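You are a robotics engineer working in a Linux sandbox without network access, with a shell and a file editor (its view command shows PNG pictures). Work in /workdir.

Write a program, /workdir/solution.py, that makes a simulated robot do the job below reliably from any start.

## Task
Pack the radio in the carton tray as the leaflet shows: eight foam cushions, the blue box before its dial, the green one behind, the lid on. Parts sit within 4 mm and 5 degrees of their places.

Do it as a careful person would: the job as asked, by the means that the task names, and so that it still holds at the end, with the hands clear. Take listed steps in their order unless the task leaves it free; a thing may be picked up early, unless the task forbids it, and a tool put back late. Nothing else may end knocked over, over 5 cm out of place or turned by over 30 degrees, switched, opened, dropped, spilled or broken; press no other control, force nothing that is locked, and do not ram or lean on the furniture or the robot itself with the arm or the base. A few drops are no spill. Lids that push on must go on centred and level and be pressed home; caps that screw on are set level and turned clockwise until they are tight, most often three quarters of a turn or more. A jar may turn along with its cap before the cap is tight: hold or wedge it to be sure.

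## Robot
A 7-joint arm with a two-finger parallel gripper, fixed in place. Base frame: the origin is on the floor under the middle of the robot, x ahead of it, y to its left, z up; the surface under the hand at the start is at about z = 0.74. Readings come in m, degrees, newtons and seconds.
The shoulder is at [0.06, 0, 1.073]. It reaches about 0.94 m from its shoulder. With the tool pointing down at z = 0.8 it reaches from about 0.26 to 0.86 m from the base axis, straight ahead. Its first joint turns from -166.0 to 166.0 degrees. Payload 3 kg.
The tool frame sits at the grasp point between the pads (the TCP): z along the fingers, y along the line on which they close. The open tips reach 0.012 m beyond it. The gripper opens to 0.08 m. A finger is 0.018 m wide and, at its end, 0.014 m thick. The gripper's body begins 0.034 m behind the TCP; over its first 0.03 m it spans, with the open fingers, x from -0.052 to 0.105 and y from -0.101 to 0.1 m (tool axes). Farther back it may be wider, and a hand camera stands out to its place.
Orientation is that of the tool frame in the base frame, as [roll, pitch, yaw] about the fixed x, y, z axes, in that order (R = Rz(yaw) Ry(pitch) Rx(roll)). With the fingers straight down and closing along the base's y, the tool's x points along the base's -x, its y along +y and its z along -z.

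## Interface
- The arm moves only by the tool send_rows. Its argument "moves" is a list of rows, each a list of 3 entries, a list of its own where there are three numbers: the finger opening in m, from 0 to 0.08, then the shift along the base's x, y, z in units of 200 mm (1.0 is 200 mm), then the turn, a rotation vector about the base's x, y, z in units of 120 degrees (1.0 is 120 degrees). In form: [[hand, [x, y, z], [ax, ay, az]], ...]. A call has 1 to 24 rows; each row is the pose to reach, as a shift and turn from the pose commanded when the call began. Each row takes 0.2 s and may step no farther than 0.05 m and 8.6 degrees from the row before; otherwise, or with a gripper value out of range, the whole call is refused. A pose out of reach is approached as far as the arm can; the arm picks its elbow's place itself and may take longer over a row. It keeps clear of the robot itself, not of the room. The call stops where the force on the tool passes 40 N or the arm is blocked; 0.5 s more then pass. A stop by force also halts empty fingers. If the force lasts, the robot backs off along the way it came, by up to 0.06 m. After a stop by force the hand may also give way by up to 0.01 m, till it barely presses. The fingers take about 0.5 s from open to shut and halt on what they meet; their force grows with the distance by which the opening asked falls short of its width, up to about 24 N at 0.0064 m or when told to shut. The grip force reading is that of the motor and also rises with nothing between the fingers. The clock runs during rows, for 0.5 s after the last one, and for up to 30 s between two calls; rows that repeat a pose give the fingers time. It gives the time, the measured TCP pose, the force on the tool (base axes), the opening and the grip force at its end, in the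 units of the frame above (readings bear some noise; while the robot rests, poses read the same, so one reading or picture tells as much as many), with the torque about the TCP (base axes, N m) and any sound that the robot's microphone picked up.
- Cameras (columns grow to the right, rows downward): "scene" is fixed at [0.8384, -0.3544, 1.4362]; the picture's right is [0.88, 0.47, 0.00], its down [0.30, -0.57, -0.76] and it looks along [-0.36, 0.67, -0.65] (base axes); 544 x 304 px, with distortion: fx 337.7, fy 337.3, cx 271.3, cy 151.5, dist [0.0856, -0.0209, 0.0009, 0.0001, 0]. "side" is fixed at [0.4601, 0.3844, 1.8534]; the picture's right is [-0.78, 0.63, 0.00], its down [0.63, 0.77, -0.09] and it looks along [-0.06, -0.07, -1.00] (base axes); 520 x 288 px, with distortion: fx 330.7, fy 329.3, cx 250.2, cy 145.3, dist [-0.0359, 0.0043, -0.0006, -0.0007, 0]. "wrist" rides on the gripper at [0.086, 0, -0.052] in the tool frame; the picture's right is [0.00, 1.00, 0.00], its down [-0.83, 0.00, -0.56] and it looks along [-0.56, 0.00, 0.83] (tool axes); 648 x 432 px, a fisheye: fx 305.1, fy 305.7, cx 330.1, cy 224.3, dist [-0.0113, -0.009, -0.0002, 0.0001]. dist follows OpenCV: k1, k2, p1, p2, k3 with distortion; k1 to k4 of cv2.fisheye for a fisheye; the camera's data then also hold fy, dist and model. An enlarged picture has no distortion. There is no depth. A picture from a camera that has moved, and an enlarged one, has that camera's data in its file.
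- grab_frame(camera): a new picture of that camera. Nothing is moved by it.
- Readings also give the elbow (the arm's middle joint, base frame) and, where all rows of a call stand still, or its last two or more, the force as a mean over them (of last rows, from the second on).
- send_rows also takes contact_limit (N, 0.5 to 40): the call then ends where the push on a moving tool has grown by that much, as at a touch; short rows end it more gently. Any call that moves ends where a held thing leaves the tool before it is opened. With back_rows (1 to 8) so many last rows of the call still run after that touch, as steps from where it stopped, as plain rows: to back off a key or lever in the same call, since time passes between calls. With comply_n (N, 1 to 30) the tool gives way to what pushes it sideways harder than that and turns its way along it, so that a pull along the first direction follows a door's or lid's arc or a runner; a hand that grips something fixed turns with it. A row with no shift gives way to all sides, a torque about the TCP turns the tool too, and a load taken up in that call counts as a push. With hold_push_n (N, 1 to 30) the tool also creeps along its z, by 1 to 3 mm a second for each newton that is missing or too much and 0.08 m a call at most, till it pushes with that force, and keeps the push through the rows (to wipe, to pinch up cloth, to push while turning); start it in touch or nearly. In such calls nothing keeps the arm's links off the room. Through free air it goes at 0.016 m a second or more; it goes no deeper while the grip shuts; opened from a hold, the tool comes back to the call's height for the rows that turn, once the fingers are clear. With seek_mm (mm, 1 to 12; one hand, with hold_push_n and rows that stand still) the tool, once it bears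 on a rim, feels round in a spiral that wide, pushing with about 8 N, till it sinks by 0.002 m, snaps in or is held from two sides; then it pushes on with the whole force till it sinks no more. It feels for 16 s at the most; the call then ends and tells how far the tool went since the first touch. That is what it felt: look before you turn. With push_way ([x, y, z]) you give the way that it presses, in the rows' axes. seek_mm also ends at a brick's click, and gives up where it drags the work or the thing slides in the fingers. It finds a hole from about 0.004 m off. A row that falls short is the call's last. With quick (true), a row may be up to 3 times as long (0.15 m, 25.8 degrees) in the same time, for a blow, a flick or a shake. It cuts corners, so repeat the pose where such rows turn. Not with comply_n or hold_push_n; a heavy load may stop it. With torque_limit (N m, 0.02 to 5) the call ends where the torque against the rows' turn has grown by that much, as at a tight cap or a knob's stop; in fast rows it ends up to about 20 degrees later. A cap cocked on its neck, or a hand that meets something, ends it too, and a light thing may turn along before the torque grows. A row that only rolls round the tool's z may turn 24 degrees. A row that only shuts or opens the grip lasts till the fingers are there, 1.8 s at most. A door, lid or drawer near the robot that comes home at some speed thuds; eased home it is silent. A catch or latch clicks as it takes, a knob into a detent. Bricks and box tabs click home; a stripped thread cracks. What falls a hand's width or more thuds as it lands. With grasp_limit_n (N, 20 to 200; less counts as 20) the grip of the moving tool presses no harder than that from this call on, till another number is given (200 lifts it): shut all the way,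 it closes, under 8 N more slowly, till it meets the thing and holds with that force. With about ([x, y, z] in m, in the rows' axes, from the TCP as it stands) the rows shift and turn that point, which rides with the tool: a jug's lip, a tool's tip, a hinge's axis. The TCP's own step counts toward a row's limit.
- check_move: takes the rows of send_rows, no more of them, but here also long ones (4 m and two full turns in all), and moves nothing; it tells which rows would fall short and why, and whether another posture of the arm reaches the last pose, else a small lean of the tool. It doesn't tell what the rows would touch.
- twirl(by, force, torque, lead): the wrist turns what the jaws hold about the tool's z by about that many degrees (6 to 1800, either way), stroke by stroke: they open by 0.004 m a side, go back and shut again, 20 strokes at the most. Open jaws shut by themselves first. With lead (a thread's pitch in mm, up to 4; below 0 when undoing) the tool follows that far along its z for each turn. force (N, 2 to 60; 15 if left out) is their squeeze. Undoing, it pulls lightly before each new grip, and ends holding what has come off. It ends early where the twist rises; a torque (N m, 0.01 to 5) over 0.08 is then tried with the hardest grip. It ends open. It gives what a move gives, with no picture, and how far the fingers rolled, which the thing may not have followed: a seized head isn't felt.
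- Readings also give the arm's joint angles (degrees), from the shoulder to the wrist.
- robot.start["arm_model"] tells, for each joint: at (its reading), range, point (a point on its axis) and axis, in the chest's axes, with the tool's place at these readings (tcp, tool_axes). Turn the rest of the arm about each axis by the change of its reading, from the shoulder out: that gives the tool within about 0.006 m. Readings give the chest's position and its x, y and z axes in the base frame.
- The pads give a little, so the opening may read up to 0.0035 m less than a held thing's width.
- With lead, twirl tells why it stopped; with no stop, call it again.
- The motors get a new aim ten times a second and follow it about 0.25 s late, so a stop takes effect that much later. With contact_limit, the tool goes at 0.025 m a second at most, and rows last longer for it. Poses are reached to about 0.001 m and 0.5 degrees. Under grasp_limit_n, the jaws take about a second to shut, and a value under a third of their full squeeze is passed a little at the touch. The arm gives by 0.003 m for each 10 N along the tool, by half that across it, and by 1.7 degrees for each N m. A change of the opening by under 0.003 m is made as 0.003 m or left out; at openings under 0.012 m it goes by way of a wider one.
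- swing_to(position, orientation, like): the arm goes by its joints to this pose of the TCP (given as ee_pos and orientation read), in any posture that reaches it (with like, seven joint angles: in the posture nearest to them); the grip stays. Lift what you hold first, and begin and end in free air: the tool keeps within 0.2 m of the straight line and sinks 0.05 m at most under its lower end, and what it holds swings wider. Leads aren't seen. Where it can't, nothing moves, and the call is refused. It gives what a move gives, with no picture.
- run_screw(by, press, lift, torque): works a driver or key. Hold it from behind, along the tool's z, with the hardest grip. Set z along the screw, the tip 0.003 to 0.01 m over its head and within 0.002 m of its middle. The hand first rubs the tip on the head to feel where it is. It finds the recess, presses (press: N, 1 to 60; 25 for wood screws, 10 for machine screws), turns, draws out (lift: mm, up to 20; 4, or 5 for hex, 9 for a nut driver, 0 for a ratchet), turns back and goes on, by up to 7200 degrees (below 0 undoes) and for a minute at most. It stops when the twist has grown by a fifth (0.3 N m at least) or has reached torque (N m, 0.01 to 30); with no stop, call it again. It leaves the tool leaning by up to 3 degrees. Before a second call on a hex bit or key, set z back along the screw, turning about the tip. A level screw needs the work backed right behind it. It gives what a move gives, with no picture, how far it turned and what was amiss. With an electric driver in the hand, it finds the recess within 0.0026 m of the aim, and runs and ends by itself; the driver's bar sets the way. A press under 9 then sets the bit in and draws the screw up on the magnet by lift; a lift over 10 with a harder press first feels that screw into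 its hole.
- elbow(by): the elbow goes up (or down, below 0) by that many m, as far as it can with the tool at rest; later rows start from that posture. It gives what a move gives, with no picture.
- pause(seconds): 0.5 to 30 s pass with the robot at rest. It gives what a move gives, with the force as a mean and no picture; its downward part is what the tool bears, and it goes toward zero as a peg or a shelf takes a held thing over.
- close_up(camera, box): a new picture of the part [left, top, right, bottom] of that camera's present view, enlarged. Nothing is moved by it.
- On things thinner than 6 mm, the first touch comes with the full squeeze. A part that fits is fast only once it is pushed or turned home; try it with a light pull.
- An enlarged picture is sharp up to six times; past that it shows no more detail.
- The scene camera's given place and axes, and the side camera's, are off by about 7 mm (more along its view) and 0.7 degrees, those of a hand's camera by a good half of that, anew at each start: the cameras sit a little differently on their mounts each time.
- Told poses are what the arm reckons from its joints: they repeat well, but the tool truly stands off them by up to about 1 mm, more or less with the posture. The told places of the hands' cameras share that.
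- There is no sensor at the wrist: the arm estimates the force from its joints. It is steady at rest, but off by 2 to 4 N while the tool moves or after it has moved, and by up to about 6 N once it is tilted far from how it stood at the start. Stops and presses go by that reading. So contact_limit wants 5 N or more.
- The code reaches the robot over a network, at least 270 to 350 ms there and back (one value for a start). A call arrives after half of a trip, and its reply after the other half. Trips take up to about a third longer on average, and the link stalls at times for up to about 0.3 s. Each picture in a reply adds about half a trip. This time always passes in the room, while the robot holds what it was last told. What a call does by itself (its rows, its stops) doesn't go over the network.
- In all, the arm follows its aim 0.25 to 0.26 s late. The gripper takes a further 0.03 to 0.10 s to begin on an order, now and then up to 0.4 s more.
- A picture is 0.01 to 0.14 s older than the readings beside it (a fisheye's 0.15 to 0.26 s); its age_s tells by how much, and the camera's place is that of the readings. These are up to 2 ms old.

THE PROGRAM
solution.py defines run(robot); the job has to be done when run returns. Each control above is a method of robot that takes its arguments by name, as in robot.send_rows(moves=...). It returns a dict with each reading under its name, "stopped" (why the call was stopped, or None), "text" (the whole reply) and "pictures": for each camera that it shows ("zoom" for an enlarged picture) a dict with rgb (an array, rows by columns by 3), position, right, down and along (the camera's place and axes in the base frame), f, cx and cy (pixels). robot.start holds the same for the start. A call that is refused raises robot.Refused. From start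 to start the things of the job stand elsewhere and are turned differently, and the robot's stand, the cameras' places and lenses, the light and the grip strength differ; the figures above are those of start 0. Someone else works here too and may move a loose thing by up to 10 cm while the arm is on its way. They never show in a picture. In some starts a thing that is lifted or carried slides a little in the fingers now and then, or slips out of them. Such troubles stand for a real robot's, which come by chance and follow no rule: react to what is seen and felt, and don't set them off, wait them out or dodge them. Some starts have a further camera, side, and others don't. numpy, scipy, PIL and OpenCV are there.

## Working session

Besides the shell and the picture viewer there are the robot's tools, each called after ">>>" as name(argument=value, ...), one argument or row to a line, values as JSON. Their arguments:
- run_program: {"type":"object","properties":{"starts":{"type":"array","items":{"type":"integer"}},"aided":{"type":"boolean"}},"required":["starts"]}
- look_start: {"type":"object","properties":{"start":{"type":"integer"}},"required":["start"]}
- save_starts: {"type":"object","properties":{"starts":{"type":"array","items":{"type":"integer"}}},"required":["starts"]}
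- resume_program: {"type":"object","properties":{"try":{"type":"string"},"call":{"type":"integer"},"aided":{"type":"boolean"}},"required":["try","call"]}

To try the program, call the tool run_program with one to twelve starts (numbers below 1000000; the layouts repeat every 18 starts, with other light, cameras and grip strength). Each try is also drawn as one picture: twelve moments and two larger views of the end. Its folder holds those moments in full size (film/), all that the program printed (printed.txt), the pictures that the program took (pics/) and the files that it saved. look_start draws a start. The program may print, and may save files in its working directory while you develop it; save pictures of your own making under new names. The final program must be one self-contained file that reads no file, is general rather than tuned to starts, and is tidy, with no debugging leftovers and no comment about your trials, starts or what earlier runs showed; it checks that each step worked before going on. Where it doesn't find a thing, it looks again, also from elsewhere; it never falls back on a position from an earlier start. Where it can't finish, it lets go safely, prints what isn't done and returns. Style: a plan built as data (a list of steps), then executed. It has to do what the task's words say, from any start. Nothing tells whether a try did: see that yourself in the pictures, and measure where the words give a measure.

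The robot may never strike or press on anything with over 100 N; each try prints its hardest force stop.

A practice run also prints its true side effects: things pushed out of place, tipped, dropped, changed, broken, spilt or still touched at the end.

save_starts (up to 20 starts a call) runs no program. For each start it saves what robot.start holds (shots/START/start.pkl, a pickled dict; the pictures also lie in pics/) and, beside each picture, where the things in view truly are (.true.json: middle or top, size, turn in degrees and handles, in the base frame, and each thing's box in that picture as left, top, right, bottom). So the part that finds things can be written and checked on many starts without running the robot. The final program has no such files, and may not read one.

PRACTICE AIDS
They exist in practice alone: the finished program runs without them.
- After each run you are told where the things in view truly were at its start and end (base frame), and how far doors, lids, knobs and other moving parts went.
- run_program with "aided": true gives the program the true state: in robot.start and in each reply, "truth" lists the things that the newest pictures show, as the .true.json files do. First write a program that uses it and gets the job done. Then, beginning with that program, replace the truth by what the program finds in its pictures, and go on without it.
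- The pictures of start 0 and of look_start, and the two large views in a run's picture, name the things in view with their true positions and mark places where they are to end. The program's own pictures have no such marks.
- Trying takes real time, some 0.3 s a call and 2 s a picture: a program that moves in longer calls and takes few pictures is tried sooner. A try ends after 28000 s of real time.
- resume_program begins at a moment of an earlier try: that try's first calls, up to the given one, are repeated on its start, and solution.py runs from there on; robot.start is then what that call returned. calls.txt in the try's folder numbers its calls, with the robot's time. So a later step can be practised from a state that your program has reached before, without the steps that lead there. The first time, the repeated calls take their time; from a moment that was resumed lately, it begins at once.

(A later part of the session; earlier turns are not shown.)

View /workdir/v/a.png

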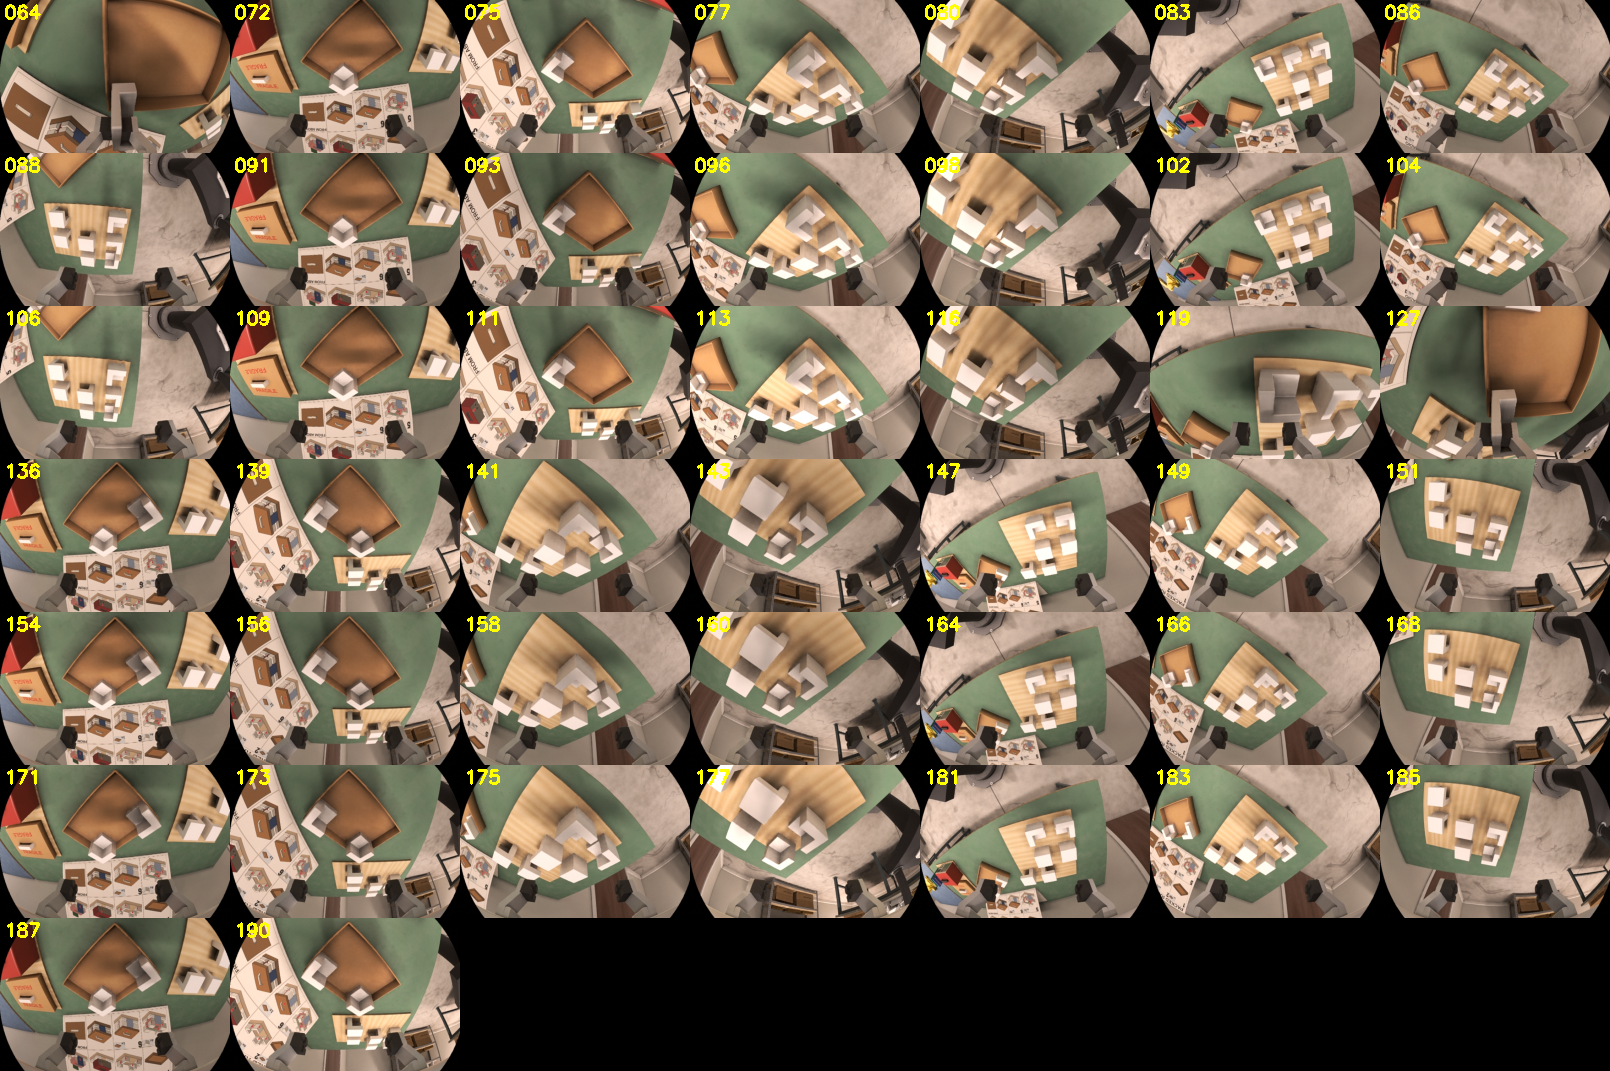

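```bash
cd /workdir; ls; wc -l src/*.py; cat src/20_shapes.py
```

```text
build.sh
dev
pics
runs
shots
solution.py
solution_v6_final.py
solution_v7_final.py
solution_v8_final.py
src
src_v1
src_v2
src_v3
src_v4
src_v5
src_v6
src_v7
src_v8
start0
v
  107 src/10_base.py
  135 src/20_shapes.py
  331 src/30_vision.py
  142 src/40_arm.py
  289 src/50_scene.py
  509 src/60_steps.py
 1513 total
# ---------------------------------------------------------------- the parts

Edges = namedtuple("Edges", "points along first second convex")


def edges_of(blocks, spacing):
    """Points on the edges of joined blocks, with each edge's direction and its two faces' normals."""
    quadrants = np.array(list(itertools.product((-1, 1), repeat=2)))
    found = []
    for (low, high), axis, corner in itertools.product(blocks, range(3), quadrants):
        axes = np.roll(np.eye(3), -axis, axis=0)
        count = int((high - low)[axis] / min(spacing, norm(high - low) / 8))
        for number in range(count):
            point = low + (high - low) * (0.5 + np.r_[(number + 0.5) / count - 0.5, corner / 2] @ axes)
            solid = inside(point + 0.1 * MM * quadrants @ axes[1:], blocks)
            if solid.sum() in (1, 3):
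                convex = solid.sum() == 1
                outward = -quadrants[solid][0] if convex else quadrants[~solid][0]
                found.append((point, axes[0], outward[0] * axes[1], outward[1] * axes[2], convex))
    return Edges(*map(np.array, zip(*found)))


class Shape:
    """A kind of part in one of the ways it can rest: blocks in a frame whose origin is under its middle.

    Its colour is a range of log(red / green) and one of log(blue / green). Its outline from above repeats after
    a turn by its period. Trim is a handle or a label on the body.
    """

    def __init__(self, name, body, colour, rounding=0.4, period=180, trim=(), soft=False):
        self.name = name
        self.soft = soft
        self.body = np.array(body)
        self.blocks = np.array([*body, *trim])
        self.size = np.ptp(np.concatenate(body), axis=0)
        self.colour = np.array(colour).T
        self.period = period * DEG
        self.edges = edges_of(self.blocks, norm(self.size) / 30)
        shares = np.array(list(itertools.product(np.linspace(0.15, 0.85, 5), np.linspace(0.2, 0.8, 3), [1])))
        self.skin = np.concatenate([low + (high - low) * shares + (0, 0, 0.2 * MM) for low, high in body])
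        shares = np.array(list(itertools.product((0.15, 0.5, 0.85), repeat=3)))
        self.core = np.concatenate([low + (high - low) * shares for low, high in body])
        on_body = inside(self.edges.points, self.body + [[-0.1 * MM], [0.1 * MM]])
        self.rounding = rounding * MM * (on_body & self.edges.convex)


def cushion(plate, walls, period):
    body = [slab(56, 56, *plate), block(-28, -10, -28, 28, *walls), block(-10, 28, -28, -10, *walls)]
    return Shape("cushion", body, ((-0.07, 0.07), (-0.1, 0.06)), rounding=1.7, period=period, soft=True)


def box(name, colour):
    """A box that stands, lies flat or lies on its edge. Lying, it has the end with the barcode towards -y."""
    ways = ((slab(76, 15, 0, 120), []),
            (slab(76, 120, 0, 15), [block(-19, 19, -48, -30, 15, 15.3)]),
            (slab(15, 120, 0, 76), [block(-7.8, 7.8, -48, -30, 19, 57)]))
    return [Shape(name, [body], colour, rounding=1, trim=label, soft=True) for body, label in ways]


def tray_body(length, width, wall, floor, height):
    x, y = length / 2 - wall, width / 2 - wall
    ends = [block(side * x, side * length / 2, -width / 2, width / 2, floor, height) for side in (-1, 1)]
    sides = [block(-x, x, side * y, side * width / 2, floor, height) for side in (-1, 1)]
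    return [slab(length, width, 0, floor)] + ends + sides


CARTON = ((0.08, 0.4), (-0.6, -0.17))
TRAY = Shape("tray", tray_body(204, 154, 2.7, 3.7, 33.6), CARTON)
LOW_CAP = cushion((0, 18), (18, 56), period=360)
HIGH_CAP = cushion((38, 56), (0, 38), period=90)
RADIO = Shape("radio", [slab(160, 110, 0, 90)], ((0.35, 1.6), (-0.3, 0.1)), rounding=5, trim=[slab(68, 16, 98, 106.4)])
BLUE_BOX, *BLUE_LYING = box("blue box", ((-1.4, -0.1), (0.15, 1.2)))
GREEN_BOX, *GREEN_LYING = box("green box", ((-1.3, -0.33), (-0.9, -0.14)))
LID = Shape("lid", [slab(207, 157, 0, 26)], CARTON,
            trim=[slab(72, 16.5, 40, 48), *(block(side * 36, side * 44.5, -8, 8, 26, 26.3) for side in (-1, 1))])
RACK = Shape("rack", [slab(76, 40, 0, 22)], CARTON)
CAPS = [LOW_CAP, HIGH_CAP]
BOXES = [BLUE_BOX, GREEN_BOX]
LYING = BLUE_LYING + GREEN_LYING
SHAPES = [TRAY, RADIO, LID] + CAPS + BOXES + LYING
QUARTER_TURNS = Rotation.create_group("O").as_rotvec()


@dataclass(eq=False)
class Part:
    shape: Shape
    pose: np.ndarray

    @property
    def middle(self):
        return apply(self.pose, (0, 0, self.shape.size[2] / 2))

    @property
    def top(self):
        return apply(self.pose, corners_of(self.shape.body))[:, 2].max()

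    @property
    def outline(self):
        return apply(self.pose, self.shape.edges.points)

    def spans(self, points, margin):
        """Which points lie over or under the part, grown by the margin."""
        return (abs(apply(inv(self.pose), points)[..., :2]) < self.shape.size[:2] / 2 + margin).all(axis=-1)


def moved(parts, move):
    return [Part(part.shape, move @ part.pose) for part in parts]


def stances(part, shape):
    """The poses in which that shape fills the same space as the part; a lying box keeps its top."""
    core = apply(part.pose, corners_of(part.shape.body + [[MM], [-MM]]))
    centred = part.pose @ pose((0, 0, part.shape.size[2] / 2))
    poses = [centred @ pose(turn=turn) @ pose((0, 0, -shape.size[2] / 2)) for turn in QUARTER_TURNS]
    if part.shape in LYING and shape in BOXES:
        poses = [stance for stance in poses if stance[:3, 2] @ part.pose[:3, 1] > 0.5]
    return [stance for stance in poses if inside(apply(inv(stance), core), shape.body).all()]


def touches(points, parts, aside, above):
    """Whether a point is in or under one of the parts, grown by these margins."""
    growth = [(-aside, -aside, -1), (aside, aside, above)]
    return any(inside(apply(inv(part.pose), points), part.shape.blocks + growth).any() for part in parts)


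def finger_blocks(opening):
    half = opening / MM / 2
    tips = [block(-9.5, 9.5, side * half, side * (half + 14), -10, 12) for side in (-1, 1)]
    return np.array(tips + [block(-11, 11, side * half, side * (half + 27), -34, -10) for side in (-1, 1)])


# The gripper's body, the camera and the wrist, in the tool's frame.
HAND = np.array([block(-52, 35, -102, 102, -100, -34), block(35, 105, -22, 22, -100, -34), slab(130, 130, -260, -100)])
```

```bash
cd /workdir; cat src/30_vision.py
```

```text
# ---------------------------------------------------------------- seeing

Fit = namedtuple("Fit", "parts edges score count change", defaults=[None])
BLURS = (4.0, 2.0, 1.0)
FEWEST_POINTS = 12


def freedom(shift, turn, stretch=1e-5):
    """How far a pose may be off: millimetres along and degrees about each axis, and a share of its width."""
    return np.r_[np.multiply(shift, MM), np.multiply(turn, DEG), stretch]


def sample(image, pixels):
    places = pixels.reshape(-1, pixels.shape[-2], 2).astype(np.float32)
    values = cv2.remap(image, places, None, cv2.INTER_LINEAR, borderMode=cv2.BORDER_REPLICATE)
    return values.reshape(pixels.shape[:-1] + image.shape[2:])


def doubled(normals):
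    """Directions at twice their angle, so that opposite ones are alike."""
    return np.stack([normals[..., 0] ** 2 - normals[..., 1] ** 2, 2 * normals[..., 0] * normals[..., 1]], axis=-1)


def hue_of(rgb):
    logs = np.log(rgb + 12)
    return logs[..., [0, 2]] - logs[..., [1]]


def likeness(rgb, shape):
    """1 where the colour is the shape's, falling to 0 for other colours."""
    hue = hue_of(rgb)
    return np.clip(1 - norm(hue - np.clip(hue, *shape.colour), axis=-1) / 0.06, 0, 1).astype(np.float32)


def grain_of(rgb):
    """The doubled normal of the edge at each pixel: of length 1 at a clear edge, short in a plain area."""
    layers = np.dstack([np.log(rgb.mean(axis=2) + 30), 1.5 * hue_of(cv2.GaussianBlur(rgb, None, 0.8))])
    slopes = np.stack([cv2.Sobel(layers, -1, 1, 0), cv2.Sobel(layers, -1, 0, 1)], axis=-1) / 8
    return doubled(slopes).sum(axis=2) / ((slopes ** 2).sum(axis=(2, 3))[..., None] + 0.015 ** 2)


def told_pose(picture):
    axes = np.column_stack([picture["right"], picture["down"], picture["along"]])
    return pose(picture["position"], Rotation.from_matrix(axes).as_rotvec())


class View:
    """A picture of the wrist camera, which is told to sit at mount on the tool and is off that by skew."""

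    def __init__(self, picture, opening, mount, skew):
        self.rgb = cv2.GaussianBlur(picture["rgb"].astype(np.float32), None, 0.6)
        self.focus = np.array([picture["f"], picture["fy"]])
        self.centre = np.array([picture["cx"], picture["cy"]])
        self.bend = np.r_[picture["dist"][3::-1], 1]
        self.told = told_pose(picture)
        self.camera = self.told @ skew
        self.tool = self.told @ inv(mount)
        self.hand = np.vstack([finger_blocks(opening), HAND[:1]])
        grain = grain_of(self.rgb)
        self.grain = {blur: cv2.GaussianBlur(grain, None, blur) for blur in BLURS}

    def project(self, points, camera=None):
        local = apply(inv(self.camera if camera is None else camera), points)
        angle = np.arctan2(norm(local[..., :2], axis=-1), local[..., 2]).clip(max=1.3)
        return self.centre + self.focus * unit(local[..., :2]) * (angle * np.polyval(self.bend, angle ** 2))[..., None]

    def ahead(self, level):
        """The x and y at which the camera's axis meets that level."""
        eye, along = self.camera[:3, 3], self.camera[:3, 2]
        return eye[:2] + along[:2] * (level - eye[2]) / along[2]

    def shows(self, points, parts=()):
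        """Which points are in the picture, hidden neither by the hand nor by one of the parts."""
        pixels = self.project(points)
        shown = ((pixels > 4) & (pixels < np.subtract(self.rgb.shape[1::-1], 5))).all(axis=1)
        shown &= norm((pixels - self.centre) / self.focus, axis=1) < 56 * DEG
        for frame, blocks in [(self.tool, self.hand)] + [(part.pose, part.shape.blocks) for part in parts]:
            back = inv(frame)
            shown[shown] = ~blocked(apply(back, points[shown]), apply(back, self.camera[:3, 3]), blocks)
        return shown

    def edges(self, part, everything):
        """The part's edge points that are in view; a rounded edge is seen where the line of sight grazes it."""
        points, along, first, second, convex = part.shape.edges
        rays = apply(inv(part.pose), self.camera[:3, 3]) - points
        facing = np.column_stack([(unit(rays) * first).sum(axis=1), (unit(rays) * second).sum(axis=1)])
        outline = convex & (facing.prod(axis=1) < 0)
        outward = unit(np.where(outline[:, None], abs(facing[:, 1:]) * first + abs(facing[:, :1]) * second,
                                first + second))
        seen = outline | (facing.min(axis=1) > 0.05)
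        seen &= self.shows(apply(part.pose, points + 0.2 * MM * (first + second)), everything)
        points = apply(part.pose, points + part.shape.rounding[:, None] * (outward - first - second))[seen]
        pixels = self.project(points)
        ways = unit(self.project(points + MM * along[seen] @ part.pose[:3, :3].T) - pixels)
        blur = 0.5 * part.shape.rounding * ~outline * self.focus[0] / norm(rays, axis=1)
        return points, pixels, ways[:, ::-1] * (1, -1), blur[seen]


@dataclass
class Sight:
    """Edge points in a view: their pixels, their edges' normals there, and how blurred those are."""
    view: View
    points: np.ndarray
    pixels: np.ndarray
    normals: np.ndarray
    blur: np.ndarray

    def agreement(self, blur=BLURS[-1], shifts=0):
        """For each point, how well the picture has an edge there that runs the right way."""
        return (sample(self.view.grain[blur], self.pixels + shifts) * doubled(self.normals)).sum(axis=-1)

    def snapped(self, reach):
        """The pixels moved across their edges onto the picture's, without those that meet none."""
        steps = np.arange(-reach - 1, reach + 1.1, 0.5)
        across = self.pixels[:, None] + steps[:, None] * self.normals[:, None]
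        ways = self.normals[:, None, ::-1] * (1, -1)
        lines = np.mean([sample(self.view.rgb, across + side * ways) for side in (-3, -1.5, 0, 1.5, 3)], axis=0)
        slope = norm(lines[:, 2:] - lines[:, :-2], axis=-1) / (norm(lines.mean(axis=1), axis=-1)[:, None] + 50)
        before, here, after = slope[:, :-2], slope[:, 1:-1], slope[:, 2:]
        peaks = ((here >= before) & (here > after)) * here * np.exp(-2 * (steps[2:-2] / reach) ** 2)
        best = np.arange(len(peaks)), peaks.argmax(axis=1)
        offsets = steps[2:-2][best[1]] + 0.25 * ((after - before) / (abs(2 * here - before - after) + 1e-9))[best]
        pixels = self.pixels + offsets[:, None] * self.normals
        blur = np.hypot(self.blur, 0.03 / (here[best] + 1e-9))
        met = peaks[best] > 0.01
        return Sight(self.view, self.points[met], pixels[met], self.normals[met], blur[met])

    def shifts(self, move, camera=None):
        return self.view.project(apply(move, self.points), camera) - self.pixels

    def misfit(self, move, camera=None):
        return (self.shifts(move, camera) * self.normals).sum(axis=1) / np.hypot(0.8, self.blur)


def sights_of(views, parts, others):
    """What each of the views shows of the parts, if that is enough to go by."""
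    sights = [Sight(view, *map(np.concatenate, zip(*[view.edges(part, [*parts, *others]) for part in parts])))
              for view in views]
    return [sight for sight in sights if len(sight.points) >= FEWEST_POINTS]


def best_change(errors, spread, first):
    """The change, expected to be of about the size of spread, that makes all errors but the stray ones small."""
    def costs(scaled):
        gaps = errors(scaled * spread)
        return np.r_[np.sign(gaps) * np.sqrt(np.log1p(gaps ** 2)), scaled]

    return least_squares(costs, first / spread, xtol=1e-4, ftol=1e-4, max_nfev=25).x * spread


def search(sights, spread, frame):
    """Tries many changes of pose, ever closer to those that agree best with the pictures."""
    slopes = [(sight, 10 * np.array([sight.shifts(motion(frame, change)) for change in np.diag(spread / 10)]))
              for sight in sights]
    across = np.hstack([(slope * sight.normals).sum(axis=2) for sight, slope in slopes])
    pixels_moved = np.sqrt((across ** 2).mean(axis=1)) + 1e-6
    random = np.random.default_rng(0)
    tries = np.vstack([0 * spread, random.normal(size=(1500, len(spread)))])
    for blur in np.repeat(BLURS, 2):
        scores = np.hstack([sight.agreement(blur, np.tensordot(tries, slope, 1)) for sight, slope in slopes])
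        best = tries[np.argsort(0.003 * (tries ** 2).sum(axis=1) - scores.mean(axis=1))[:30]]
        jitter = random.normal(size=(600, len(spread))) * np.minimum(0.6 * blur / pixels_moved, 0.4)
        tries = np.vstack([best, np.repeat(best, 20, axis=0) + jitter])
    return best[0] * spread


def judge(views, parts, others):
    """Rates parts where they are taken to be, from 0 to 1: by their edges, and by these and their colour (score)."""
    sights = sights_of(views, parts, others)
    if not sights:
        return Fit(parts, 0.0, 0.0, 0)
    colours = []
    for view, part in itertools.product(views, parts):
        skin = apply(part.pose, part.shape.skin)
        colours.extend(likeness(sample(view.rgb, view.project(skin)), part.shape)[view.shows(skin, [*parts, *others])])
    colour = min(np.mean(colours) / 0.6, 1) if len(colours) > 3 else 1
    agreement = np.concatenate([sight.agreement() for sight in sights])
    return Fit(parts, agreement.mean(), agreement.mean() * colour, len(agreement))


def evidence(found):
    """Grows with each edge point that the pictures bear out and falls with each that they don't."""
    return (found.score - 0.35) * found.count


def fit(views, parts, others, spread, frame=None):
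    """Moves the parts, as one body and by about spread along the frame's axes, to where the pictures have them."""
    frame = parts[0].pose if frame is None else frame
    change = 0 * spread
    for reach in (None, 4, 3, 2):
        back = inv(motion(frame, change))
        sights = sights_of(views, moved(parts, motion(frame, change)), others)
        if sights and reach is None:
            change = search(sights, spread, frame)
        elif sights:
            sights = [sight.snapped(reach) for sight in sights]
            change = best_change(lambda new: np.hstack([sight.misfit(motion(frame, new) @ back) for sight in sights]),
                                 spread, change)
    return judge(views, moved(parts, motion(frame, change)), others)._replace(change=change)


def fit_warily(views, parts, others, spreads, frame):
    """The fit within the first, narrow spread, unless that within the second is clearly better."""
    narrow, wide = [fit(views, parts, others, spread, frame) for spread in spreads]
    return wide if wide.edges > narrow.edges + 0.03 else narrow


def guises(part):
    """What else a part with this outline could be: a cushion opens up or down, towards any corner."""
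    if part.shape in CAPS:
        return [Part(shape, part.pose @ upright(0, 0, 0, turn * 90 * DEG)) for shape in CAPS for turn in range(4)]
    return [part] + [Part(part.shape, part.pose @ upright(0, 0, 0, np.pi))] * (part.shape in LYING)


def recognise(views, part, others, spread):
    """Fits a loose part, then takes the guise that the pictures bear out best."""
    found = fit(views, [part], others, spread)
    likeliest = sorted(guises(found.parts[0]), key=lambda guise: -evidence(judge(views, [guise], others)))
    return max([fit(views, [guise], others, spread / 3) for guise in likeliest[:2]], key=evidence)


def spot(view, shape, count, ground):
    """Likely poses of such a part at that height, found by its top face in a picture redrawn as from above."""
    step = max(shape.size[0] / 45, 2 * MM)
    level = ground + shape.size[2]
    eye, along = view.camera[:3, 3], view.camera[:3, 2]
    extent = np.arange(-1.1, 1.1, step / (eye[2] - level)) * (eye[2] - level)
    x, y = np.meshgrid(*[extent + eye[axis] + along[axis] * (eye[2] - level) for axis in (0, 1)])
    places = np.dstack([x, y, np.full_like(x, level)])
    blurred = cv2.GaussianBlur(view.rgb, None, 0.3 * step * view.focus[0] / (eye[2] - level))
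    above = sample(blurred, view.project(places))
    shown = view.shows(places.reshape(-1, 3)).reshape(x.shape).astype(np.float32)
    grain = cv2.GaussianBlur(grain_of(above), None, 1.0) * shown[..., None]
    layers = [grain[..., 0], grain[..., 1], likeness(above, shape) * shown]

    outline = abs(shape.edges.points[:, 2] - shape.size[2]) < 0.5 * MM
    radius = int(norm(shape.size[:2]) / 2 / step) + 1
    cells = np.dstack([*np.meshgrid(*[np.arange(-radius, radius + 1) * step] * 2), np.zeros((2 * radius + 1,) * 2)])
    yaws = np.arange(0, shape.period, 6 * DEG)
    scores = []
    for yaw in yaws:
        turn = upright(0, 0, 0, yaw)
        columns, rows = (apply(turn, shape.edges.points[outline])[:, :2] / step + radius).round().astype(int).T
        rim = np.zeros(cells.shape[:2] + (2,))
        np.add.at(rim, (rows, columns), -doubled(apply(turn, shape.edges.along[outline])) / outline.sum())
        face = (abs(apply(inv(turn), cells)[..., :2]) < shape.size[:2] / 2 - step).all(axis=-1)
        first, second, colour = (cv2.filter2D(layer, -1, kernel, borderType=cv2.BORDER_CONSTANT)
                                 for layer, kernel in zip(layers, (rim[..., 0], rim[..., 1], face / face.sum())))
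        scores.append((first + second) * colour)
    best, best_yaw = np.max(scores, axis=0), yaws[np.argmax(scores, axis=0)]
    poses = []
    while len(poses) < count and best.max() > 0.12:
        peak = np.unravel_index(best.argmax(), best.shape)
        poses.append(upright(x[peak], y[peak], ground, best_yaw[peak]))
        best[np.hypot(x - x[peak], y - y[peak]) < 0.4 * shape.size[1]] = 0
    return poses


def likely_middles(views, shape, others, random):
    """Points over the table and the others, and their odds of being the middle of a blob of the shape's colour."""
    count = (300, 1000)
    middles = np.dstack([*random.uniform(-0.35, 0.35, (2, *count)), np.full(count, TABLE_Z)])
    middles[..., :2] += random.choice([view.ahead(TABLE_Z) for view in views], count)
    for part in sorted(others, key=lambda part: part.top):
        middles[part.spans(middles, 0) & (random.random(count) < 0.5), 2] = part.top
    middles[..., 2] += shape.size.min() / 2 + random.exponential(0.025, count)
    odds, sightings = np.ones(count), np.zeros(count)
    for view in views:
        colour = likeness(view.rgb, shape)
        blobs = cv2.GaussianBlur(colour, None, 5) - cv2.GaussianBlur(colour, None, norm(shape.size) * view.focus[0])
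        shown = view.shows(middles.reshape(-1, 3), others).reshape(count)
        odds[shown] *= 0.1 + 5 * sample(blobs, view.project(middles))[shown].clip(min=0)
        sightings += shown
    odds = (odds * (sightings > 1) + 1e-9).ravel()
    return middles.reshape(-1, 3), odds / odds.sum()


def spot_fallen(views, shape, others, count):
    """Likely poses of a part that may lie tilted: random tries, the best of which climb to where they fit."""
    points, along, first, second, _ = edges_of(np.array([[-shape.size / 2, shape.size / 2]]), 1)

    def scores(tries, blur):
        turns = Rotation.from_rotvec(tries[:, 3:]).as_matrix().transpose(0, 2, 1)
        places = tries[:, None, :3] + points @ turns
        total = 0
        for view in views:
            rays = view.camera[:3, 3] - places
            seen = np.maximum(((first @ turns) * rays).sum(axis=-1), ((second @ turns) * rays).sum(axis=-1)) > 0
            pixels = view.project(places)
            ways = unit(view.project(places + MM * along @ turns) - pixels)
            total -= (sample(view.grain[blur], pixels) * doubled(ways) * seen[..., None]).sum(axis=(1, 2))
        return total

    random = np.random.default_rng(0)
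    turns = Rotation.random(200000, random_state=random)
    turns = turns[turns.apply((0, 0, 1))[:, 2] > np.cos(55 * DEG)].as_rotvec()
    middles, odds = likely_middles(views, shape, others, random)
    tries = np.hstack([random.choice(middles, len(turns), p=odds), turns])
    best = tries[np.argsort(-np.hstack([scores(some, BLURS[0]) for some in np.array_split(tries, 10)]))[:250]]
    for blur in np.repeat(BLURS, (4, 2, 1)):
        jitter = blur * MM * np.repeat([1, 2.5 / norm(shape.size)], 3) * random.normal(size=(20, len(best), 6))
        tries = best + jitter * np.linspace(0, 1.5, 20)[:, None, None]
        results = scores(tries.reshape(-1, 6), blur).reshape(20, -1)
        best = tries[results.argmax(axis=0), np.arange(len(best))]
    best = best[np.argsort(-results.max(axis=0))]
    poses = []
    while len(poses) < count and len(best):
        poses.append(pose(best[0, :3], best[0, 3:]) @ pose((0, 0, -shape.size[2] / 2)))
        best = best[norm(best[:, :3] - best[0, :3], axis=1) > 15 * MM]
    return poses


def calibrate(views, tray):
    """The camera's skew on its mount that makes views of the tray from several sides agree."""
    sights = []
    for view in views:
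        found = fit([view], [tray], [], freedom((5, 5, 4), (0.5, 0.5, 1.5)))
        if found.score > 0.6:
            sights.append((sights_of([view], found.parts, [])[0].snapped(2), inv(found.parts[0].pose)))
    if len(sights) < 4:
        return None
    level = levelled(tray.pose, TABLE_Z)

    def errors(change):
        skew, tray_pose = pose(change[:3], change[3:6]), level @ upright(*change[6:8], 0, change[8])
        return np.hstack([sight.misfit(tray_pose @ back, sight.view.told @ skew) for sight, back in sights])

    change = best_change(errors, np.r_[freedom((4, 4, 6), (0.5, 0.5, 0.5))[:6], 0.01, 0.01, 3 * DEG], np.zeros(9))
    return pose(change[:3], change[3:6]) if np.median(abs(errors(change))) < 0.8 else None
```

```bash
cd /workdir; cat src/10_base.py src/40_arm.py
```

```text
"""Packs the radio in its carton tray: cushions, radio, boxes, cushions, lid.

Every part is found in the wrist camera's pictures by fitting the edges of a block model to it.
Poses are 4 x 4 matrices; lengths are in metres and angles in radians.
"""
import functools
import itertools
from collections import Counter, namedtuple
from dataclasses import dataclass

import cv2
import numpy as np
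from numpy.linalg import inv, norm
from scipy.optimize import least_squares
from scipy.spatial.transform import Rotation

MM = 0.001
DEG = np.pi / 180
TABLE_Z = 0.74


class Trouble(Exception):
    """The job can't be finished."""


class Dropped(Exception):
    """The held part has left the fingers."""


# ---------------------------------------------------------------- geometry

def pose(shift=(0, 0, 0), turn=(0, 0, 0)):
    matrix = np.eye(4)
    matrix[:3, :3] = Rotation.from_rotvec(turn).as_matrix()
    matrix[:3, 3] = shift
    return matrix


def upright(x, y, z, yaw=0.0):
    return pose((x, y, z), (0, 0, yaw))


def raised(frame, height):
    return pose((0, 0, height)) @ frame


def levelled(frame, height):
    return upright(*frame[:2, 3], height, yaw_of(frame))


def motion(frame, change):
    """What a change along the frame's axes (shift, turn and a stretch along y) does in the base frame."""
    return frame @ pose(change[:3], change[3:6]) @ np.diag([1, 1 + change[6], 1, 1]) @ inv(frame)


def apply(frame, points):
    return np.asarray(points) @ frame[:3, :3].T + frame[:3, 3]


def turn_of(frame):
    return Rotation.from_matrix(frame[:3, :3]).as_rotvec()


def yaw_of(frame):
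    return np.arctan2(frame[1, 0] - frame[0, 1], frame[0, 0] + frame[1, 1])


def lean_of(frame):
    return np.arccos(min(abs(frame[2, 2]), 1.0))


def wrap(angle, period=2 * np.pi):
    return (angle + period / 2) % period - period / 2


def unit(vectors):
    return vectors / (norm(vectors, axis=-1, keepdims=True) + 1e-12)


def corners_of(blocks):
    return np.array([corner for low, high in blocks for corner in itertools.product(*zip(low, high))])


def block(x0, x1, y0, y1, z0, z1):
    """The lower and upper corner of a block whose bounds are given in millimetres."""
    return np.sort([[x0, y0, z0], [x1, y1, z1]], axis=0) * MM


def slab(length, width, z0, z1):
    return block(-length / 2, length / 2, -width / 2, width / 2, z0, z1)


def inside(points, blocks):
    points = points[..., None, :]
    return ((points > blocks[:, 0]) & (points < blocks[:, 1])).all(axis=-1).any(axis=-1)


def blocked(points, eye, blocks):
    """Tells for each point whether one of the blocks lies between it and the eye."""
    rays = (eye - points + 1e-9)[:, None]
    first = (blocks[:, 0] - points[:, None]) / rays
    second = (blocks[:, 1] - points[:, None]) / rays
    enter = np.minimum(first, second).max(axis=2)
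    leave = np.maximum(first, second).min(axis=2)
    return ((leave > np.maximum(enter, 0)) & (enter < 1)).any(axis=1)


# ---------------------------------------------------------------- the arm

SHOULDER = np.array([0.06, 0.0, 1.073])
FINGERS_DOWN = np.diag([-1.0, 1.0, -1.0, 1.0])
WIDE_OPEN = 0.08


def tool_at(position, heading, pitch=0.0):
    """Fingers down, the camera looking along the heading; a pitch above zero lifts the camera's side."""
    return upright(*position, heading) @ FINGERS_DOWN @ pose(turn=(0, pitch, 0))


def bearing(position):
    return np.arctan2(position[1] - SHOULDER[1], position[0] - SHOULDER[0])


def towards(azimuth):
    return np.array([np.cos(azimuth), np.sin(azimuth), 0])


def around(azimuth, radius, height):
    return np.r_[SHOULDER[:2], height] + radius * towards(azimuth)


def wrist_turn(tool):
    """How far the last joint stands from the middle of its range."""
    return wrap(yaw_of(tool @ FINGERS_DOWN) - bearing(tool[:3, 3]) - 45 * DEG)


def wrist_of(tool):
    """The wrist's place, and the directions of the forearm and of the link after it, with the elbow upright."""
    along = tool[:3, 2]
    flange = tool[:3, 3] - SHOULDER - 0.207 * along
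    forearm = unit(flange * (1, 1, 0))
    for _ in range(3):
        link = unit(forearm - (forearm @ along) * along)
        wrist = flange - 0.088 * link
        bend = np.arccos(min((wrist @ wrist + 0.393 ** 2 - 0.327 ** 2) / (2 * 0.393 * norm(wrist)), 1))
        slope = np.arcsin(unit(wrist)[2]) - bend - 12 * DEG
        forearm = np.r_[unit(wrist[:2]) * np.cos(slope), np.sin(slope)]
    return SHOULDER + wrist, forearm, link


def reachable(tool, nearest=0.28):
    """Whether the arm gets there with a bent elbow, the wrist bent the usual way and room left in the last joint."""
    wrist, forearm, link = wrist_of(tool)
    last_joint = wrap(np.arctan2(-link @ tool[:3, 1], -link @ tool[:3, 0]) - 45 * DEG)
    return (nearest < norm(wrist - SHOULDER) < 0.713 and forearm @ tool[:3, 2] < np.cos(10 * DEG)
            and link @ towards(bearing(wrist)) > 0.1 and abs(last_joint) < 135 * DEG and -tool[2, 2] > np.cos(63 * DEG))


def waypoints(start, goal, step):
    """Poses on an arc round the robot to the goal, turning the way round that the last joint allows."""
    ends = []
    for tool in (start, goal):
        azimuth = bearing(tool[:3, 3])
        heading = wrist_turn(tool) + azimuth + 45 * DEG
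        lean = turn_of(tool @ inv(tool_at((0, 0, 0), heading)))
        ends.append(np.r_[azimuth, norm(tool[:2, 3] - SHOULDER[:2]), tool[2, 3], heading, lean])
    change = ends[1] - ends[0]
    length = norm(change[:3] * (max(ends[0][1], ends[1][1]), 1, 1))
    count = int(max(length / step, (abs(change[3]) + norm(change[4:])) / (8 * DEG))) + 1
    return [pose(around(*at[:3]), at[4:]) @ tool_at((0, 0, 0), at[3]) for at in np.linspace(*ends, count + 1)[1:]]


class Arm:
    """Moves the tool to poses in the base frame.

    Rows count from the commanded pose, so that pose (aim) is kept here and checked against the readings.
    """

    def __init__(self, robot):
        self.robot = robot
        self.read(robot.start)
        self.aim = self.tool.copy()
        self.agreed = 1
        self.opening = WIDE_OPEN
        self.loaded = False

    def read(self, reply):
        turn = Rotation.from_euler("xyz", reply["orientation"], degrees=True).as_rotvec()
        self.tool = pose(reply["ee_pos"], turn)
        self.width = reply["gripper_width"]
        self.elbow = np.array(reply["elbow"])
        self.twisted = abs(reply["joint angles"][2]) > 75
        self.stopped = reply["stopped"]

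    def send(self, poses, openings=None, **options):
        openings = [self.opening] * len(poses) if openings is None else openings
        rows = [[float(opening), ((to[:3, 3] - self.aim[:3, 3]) / 0.2).tolist(),
                 (turn_of(to @ inv(self.aim)) / (120 * DEG)).tolist()] for to, opening in zip(poses, openings)]
        self.opening = openings[-1]
        self.read(self.robot.send_rows(moves=rows, **options))
        self.aim = poses[-1].copy()
        arrived = not self.stopped and norm(self.tool[:3, 3] - self.aim[:3, 3]) < 6 * MM
        if not arrived:
            self.aim, self.agreed = self.tool.copy(), 0
        if self.loaded and (self.width < 4 * MM or "left the tool" in str(self.stopped)):
            raise Dropped
        return arrived

    def move(self, *goals, step=0.04, touch=None):
        """Goes through the goals, and ends early at a push of touch newtons. Tells whether it arrived."""
        poses = [self.aim]
        for goal in goals:
            poses += waypoints(poses[-1], goal, step) + [goal]
        options = {"contact_limit": touch} if touch else {}
        for first in range(1, len(poses), 20):
            if not self.send(poses[first:first + 20], **options):
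                return False
            sideways = (self.elbow - SHOULDER) @ towards(bearing(self.aim[:3, 3]) + 90 * DEG)
            if abs(sideways) > 0.12 and not touch:
                self.read(self.robot.elbow(by=0.2))
        if not self.loaded and not touch:
            self.agreed += 1
            share = max(1 / self.agreed, 0.1)
            shift = share * (self.tool[:3, 3] - self.aim[:3, 3])
            self.aim[:3, :3] = pose(turn=share * turn_of(self.tool @ inv(self.aim)))[:3, :3] @ self.aim[:3, :3]
            self.aim[:3, 3] += shift
        return True

    def swing(self, goal):
        """Goes to a pose in free air by the joints, which also sets the elbow upright. Tells whether it arrived."""
        angles = Rotation.from_matrix(goal[:3, :3]).as_euler("xyz", degrees=True).tolist()
        posture = [float(bearing(goal[:3, 3]) / DEG), 15, 0, 95, 0, 80, 0]
        try:
            self.read(self.robot.swing_to(position=goal[:3, 3].tolist(), orientation=angles, like=posture))
        except self.robot.Refused:
            return False
        self.aim, self.agreed = self.tool.copy(), 0
        return not self.stopped

    def wipe(self, shift, push):
        """Draws the tool along by the shift while it keeps pushing downwards with that many newtons."""
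        poses = [pose(share * shift) @ self.aim for share in np.r_[0, 0, 0, np.linspace(0, 1, 21)]]
        self.send(poses, hold_push_n=push, push_way=[0, 0, -1])
        self.aim, self.agreed = self.tool.copy(), 0

    def set_fingers(self, opening, **options):
        self.send([self.aim], [opening], **options)
```

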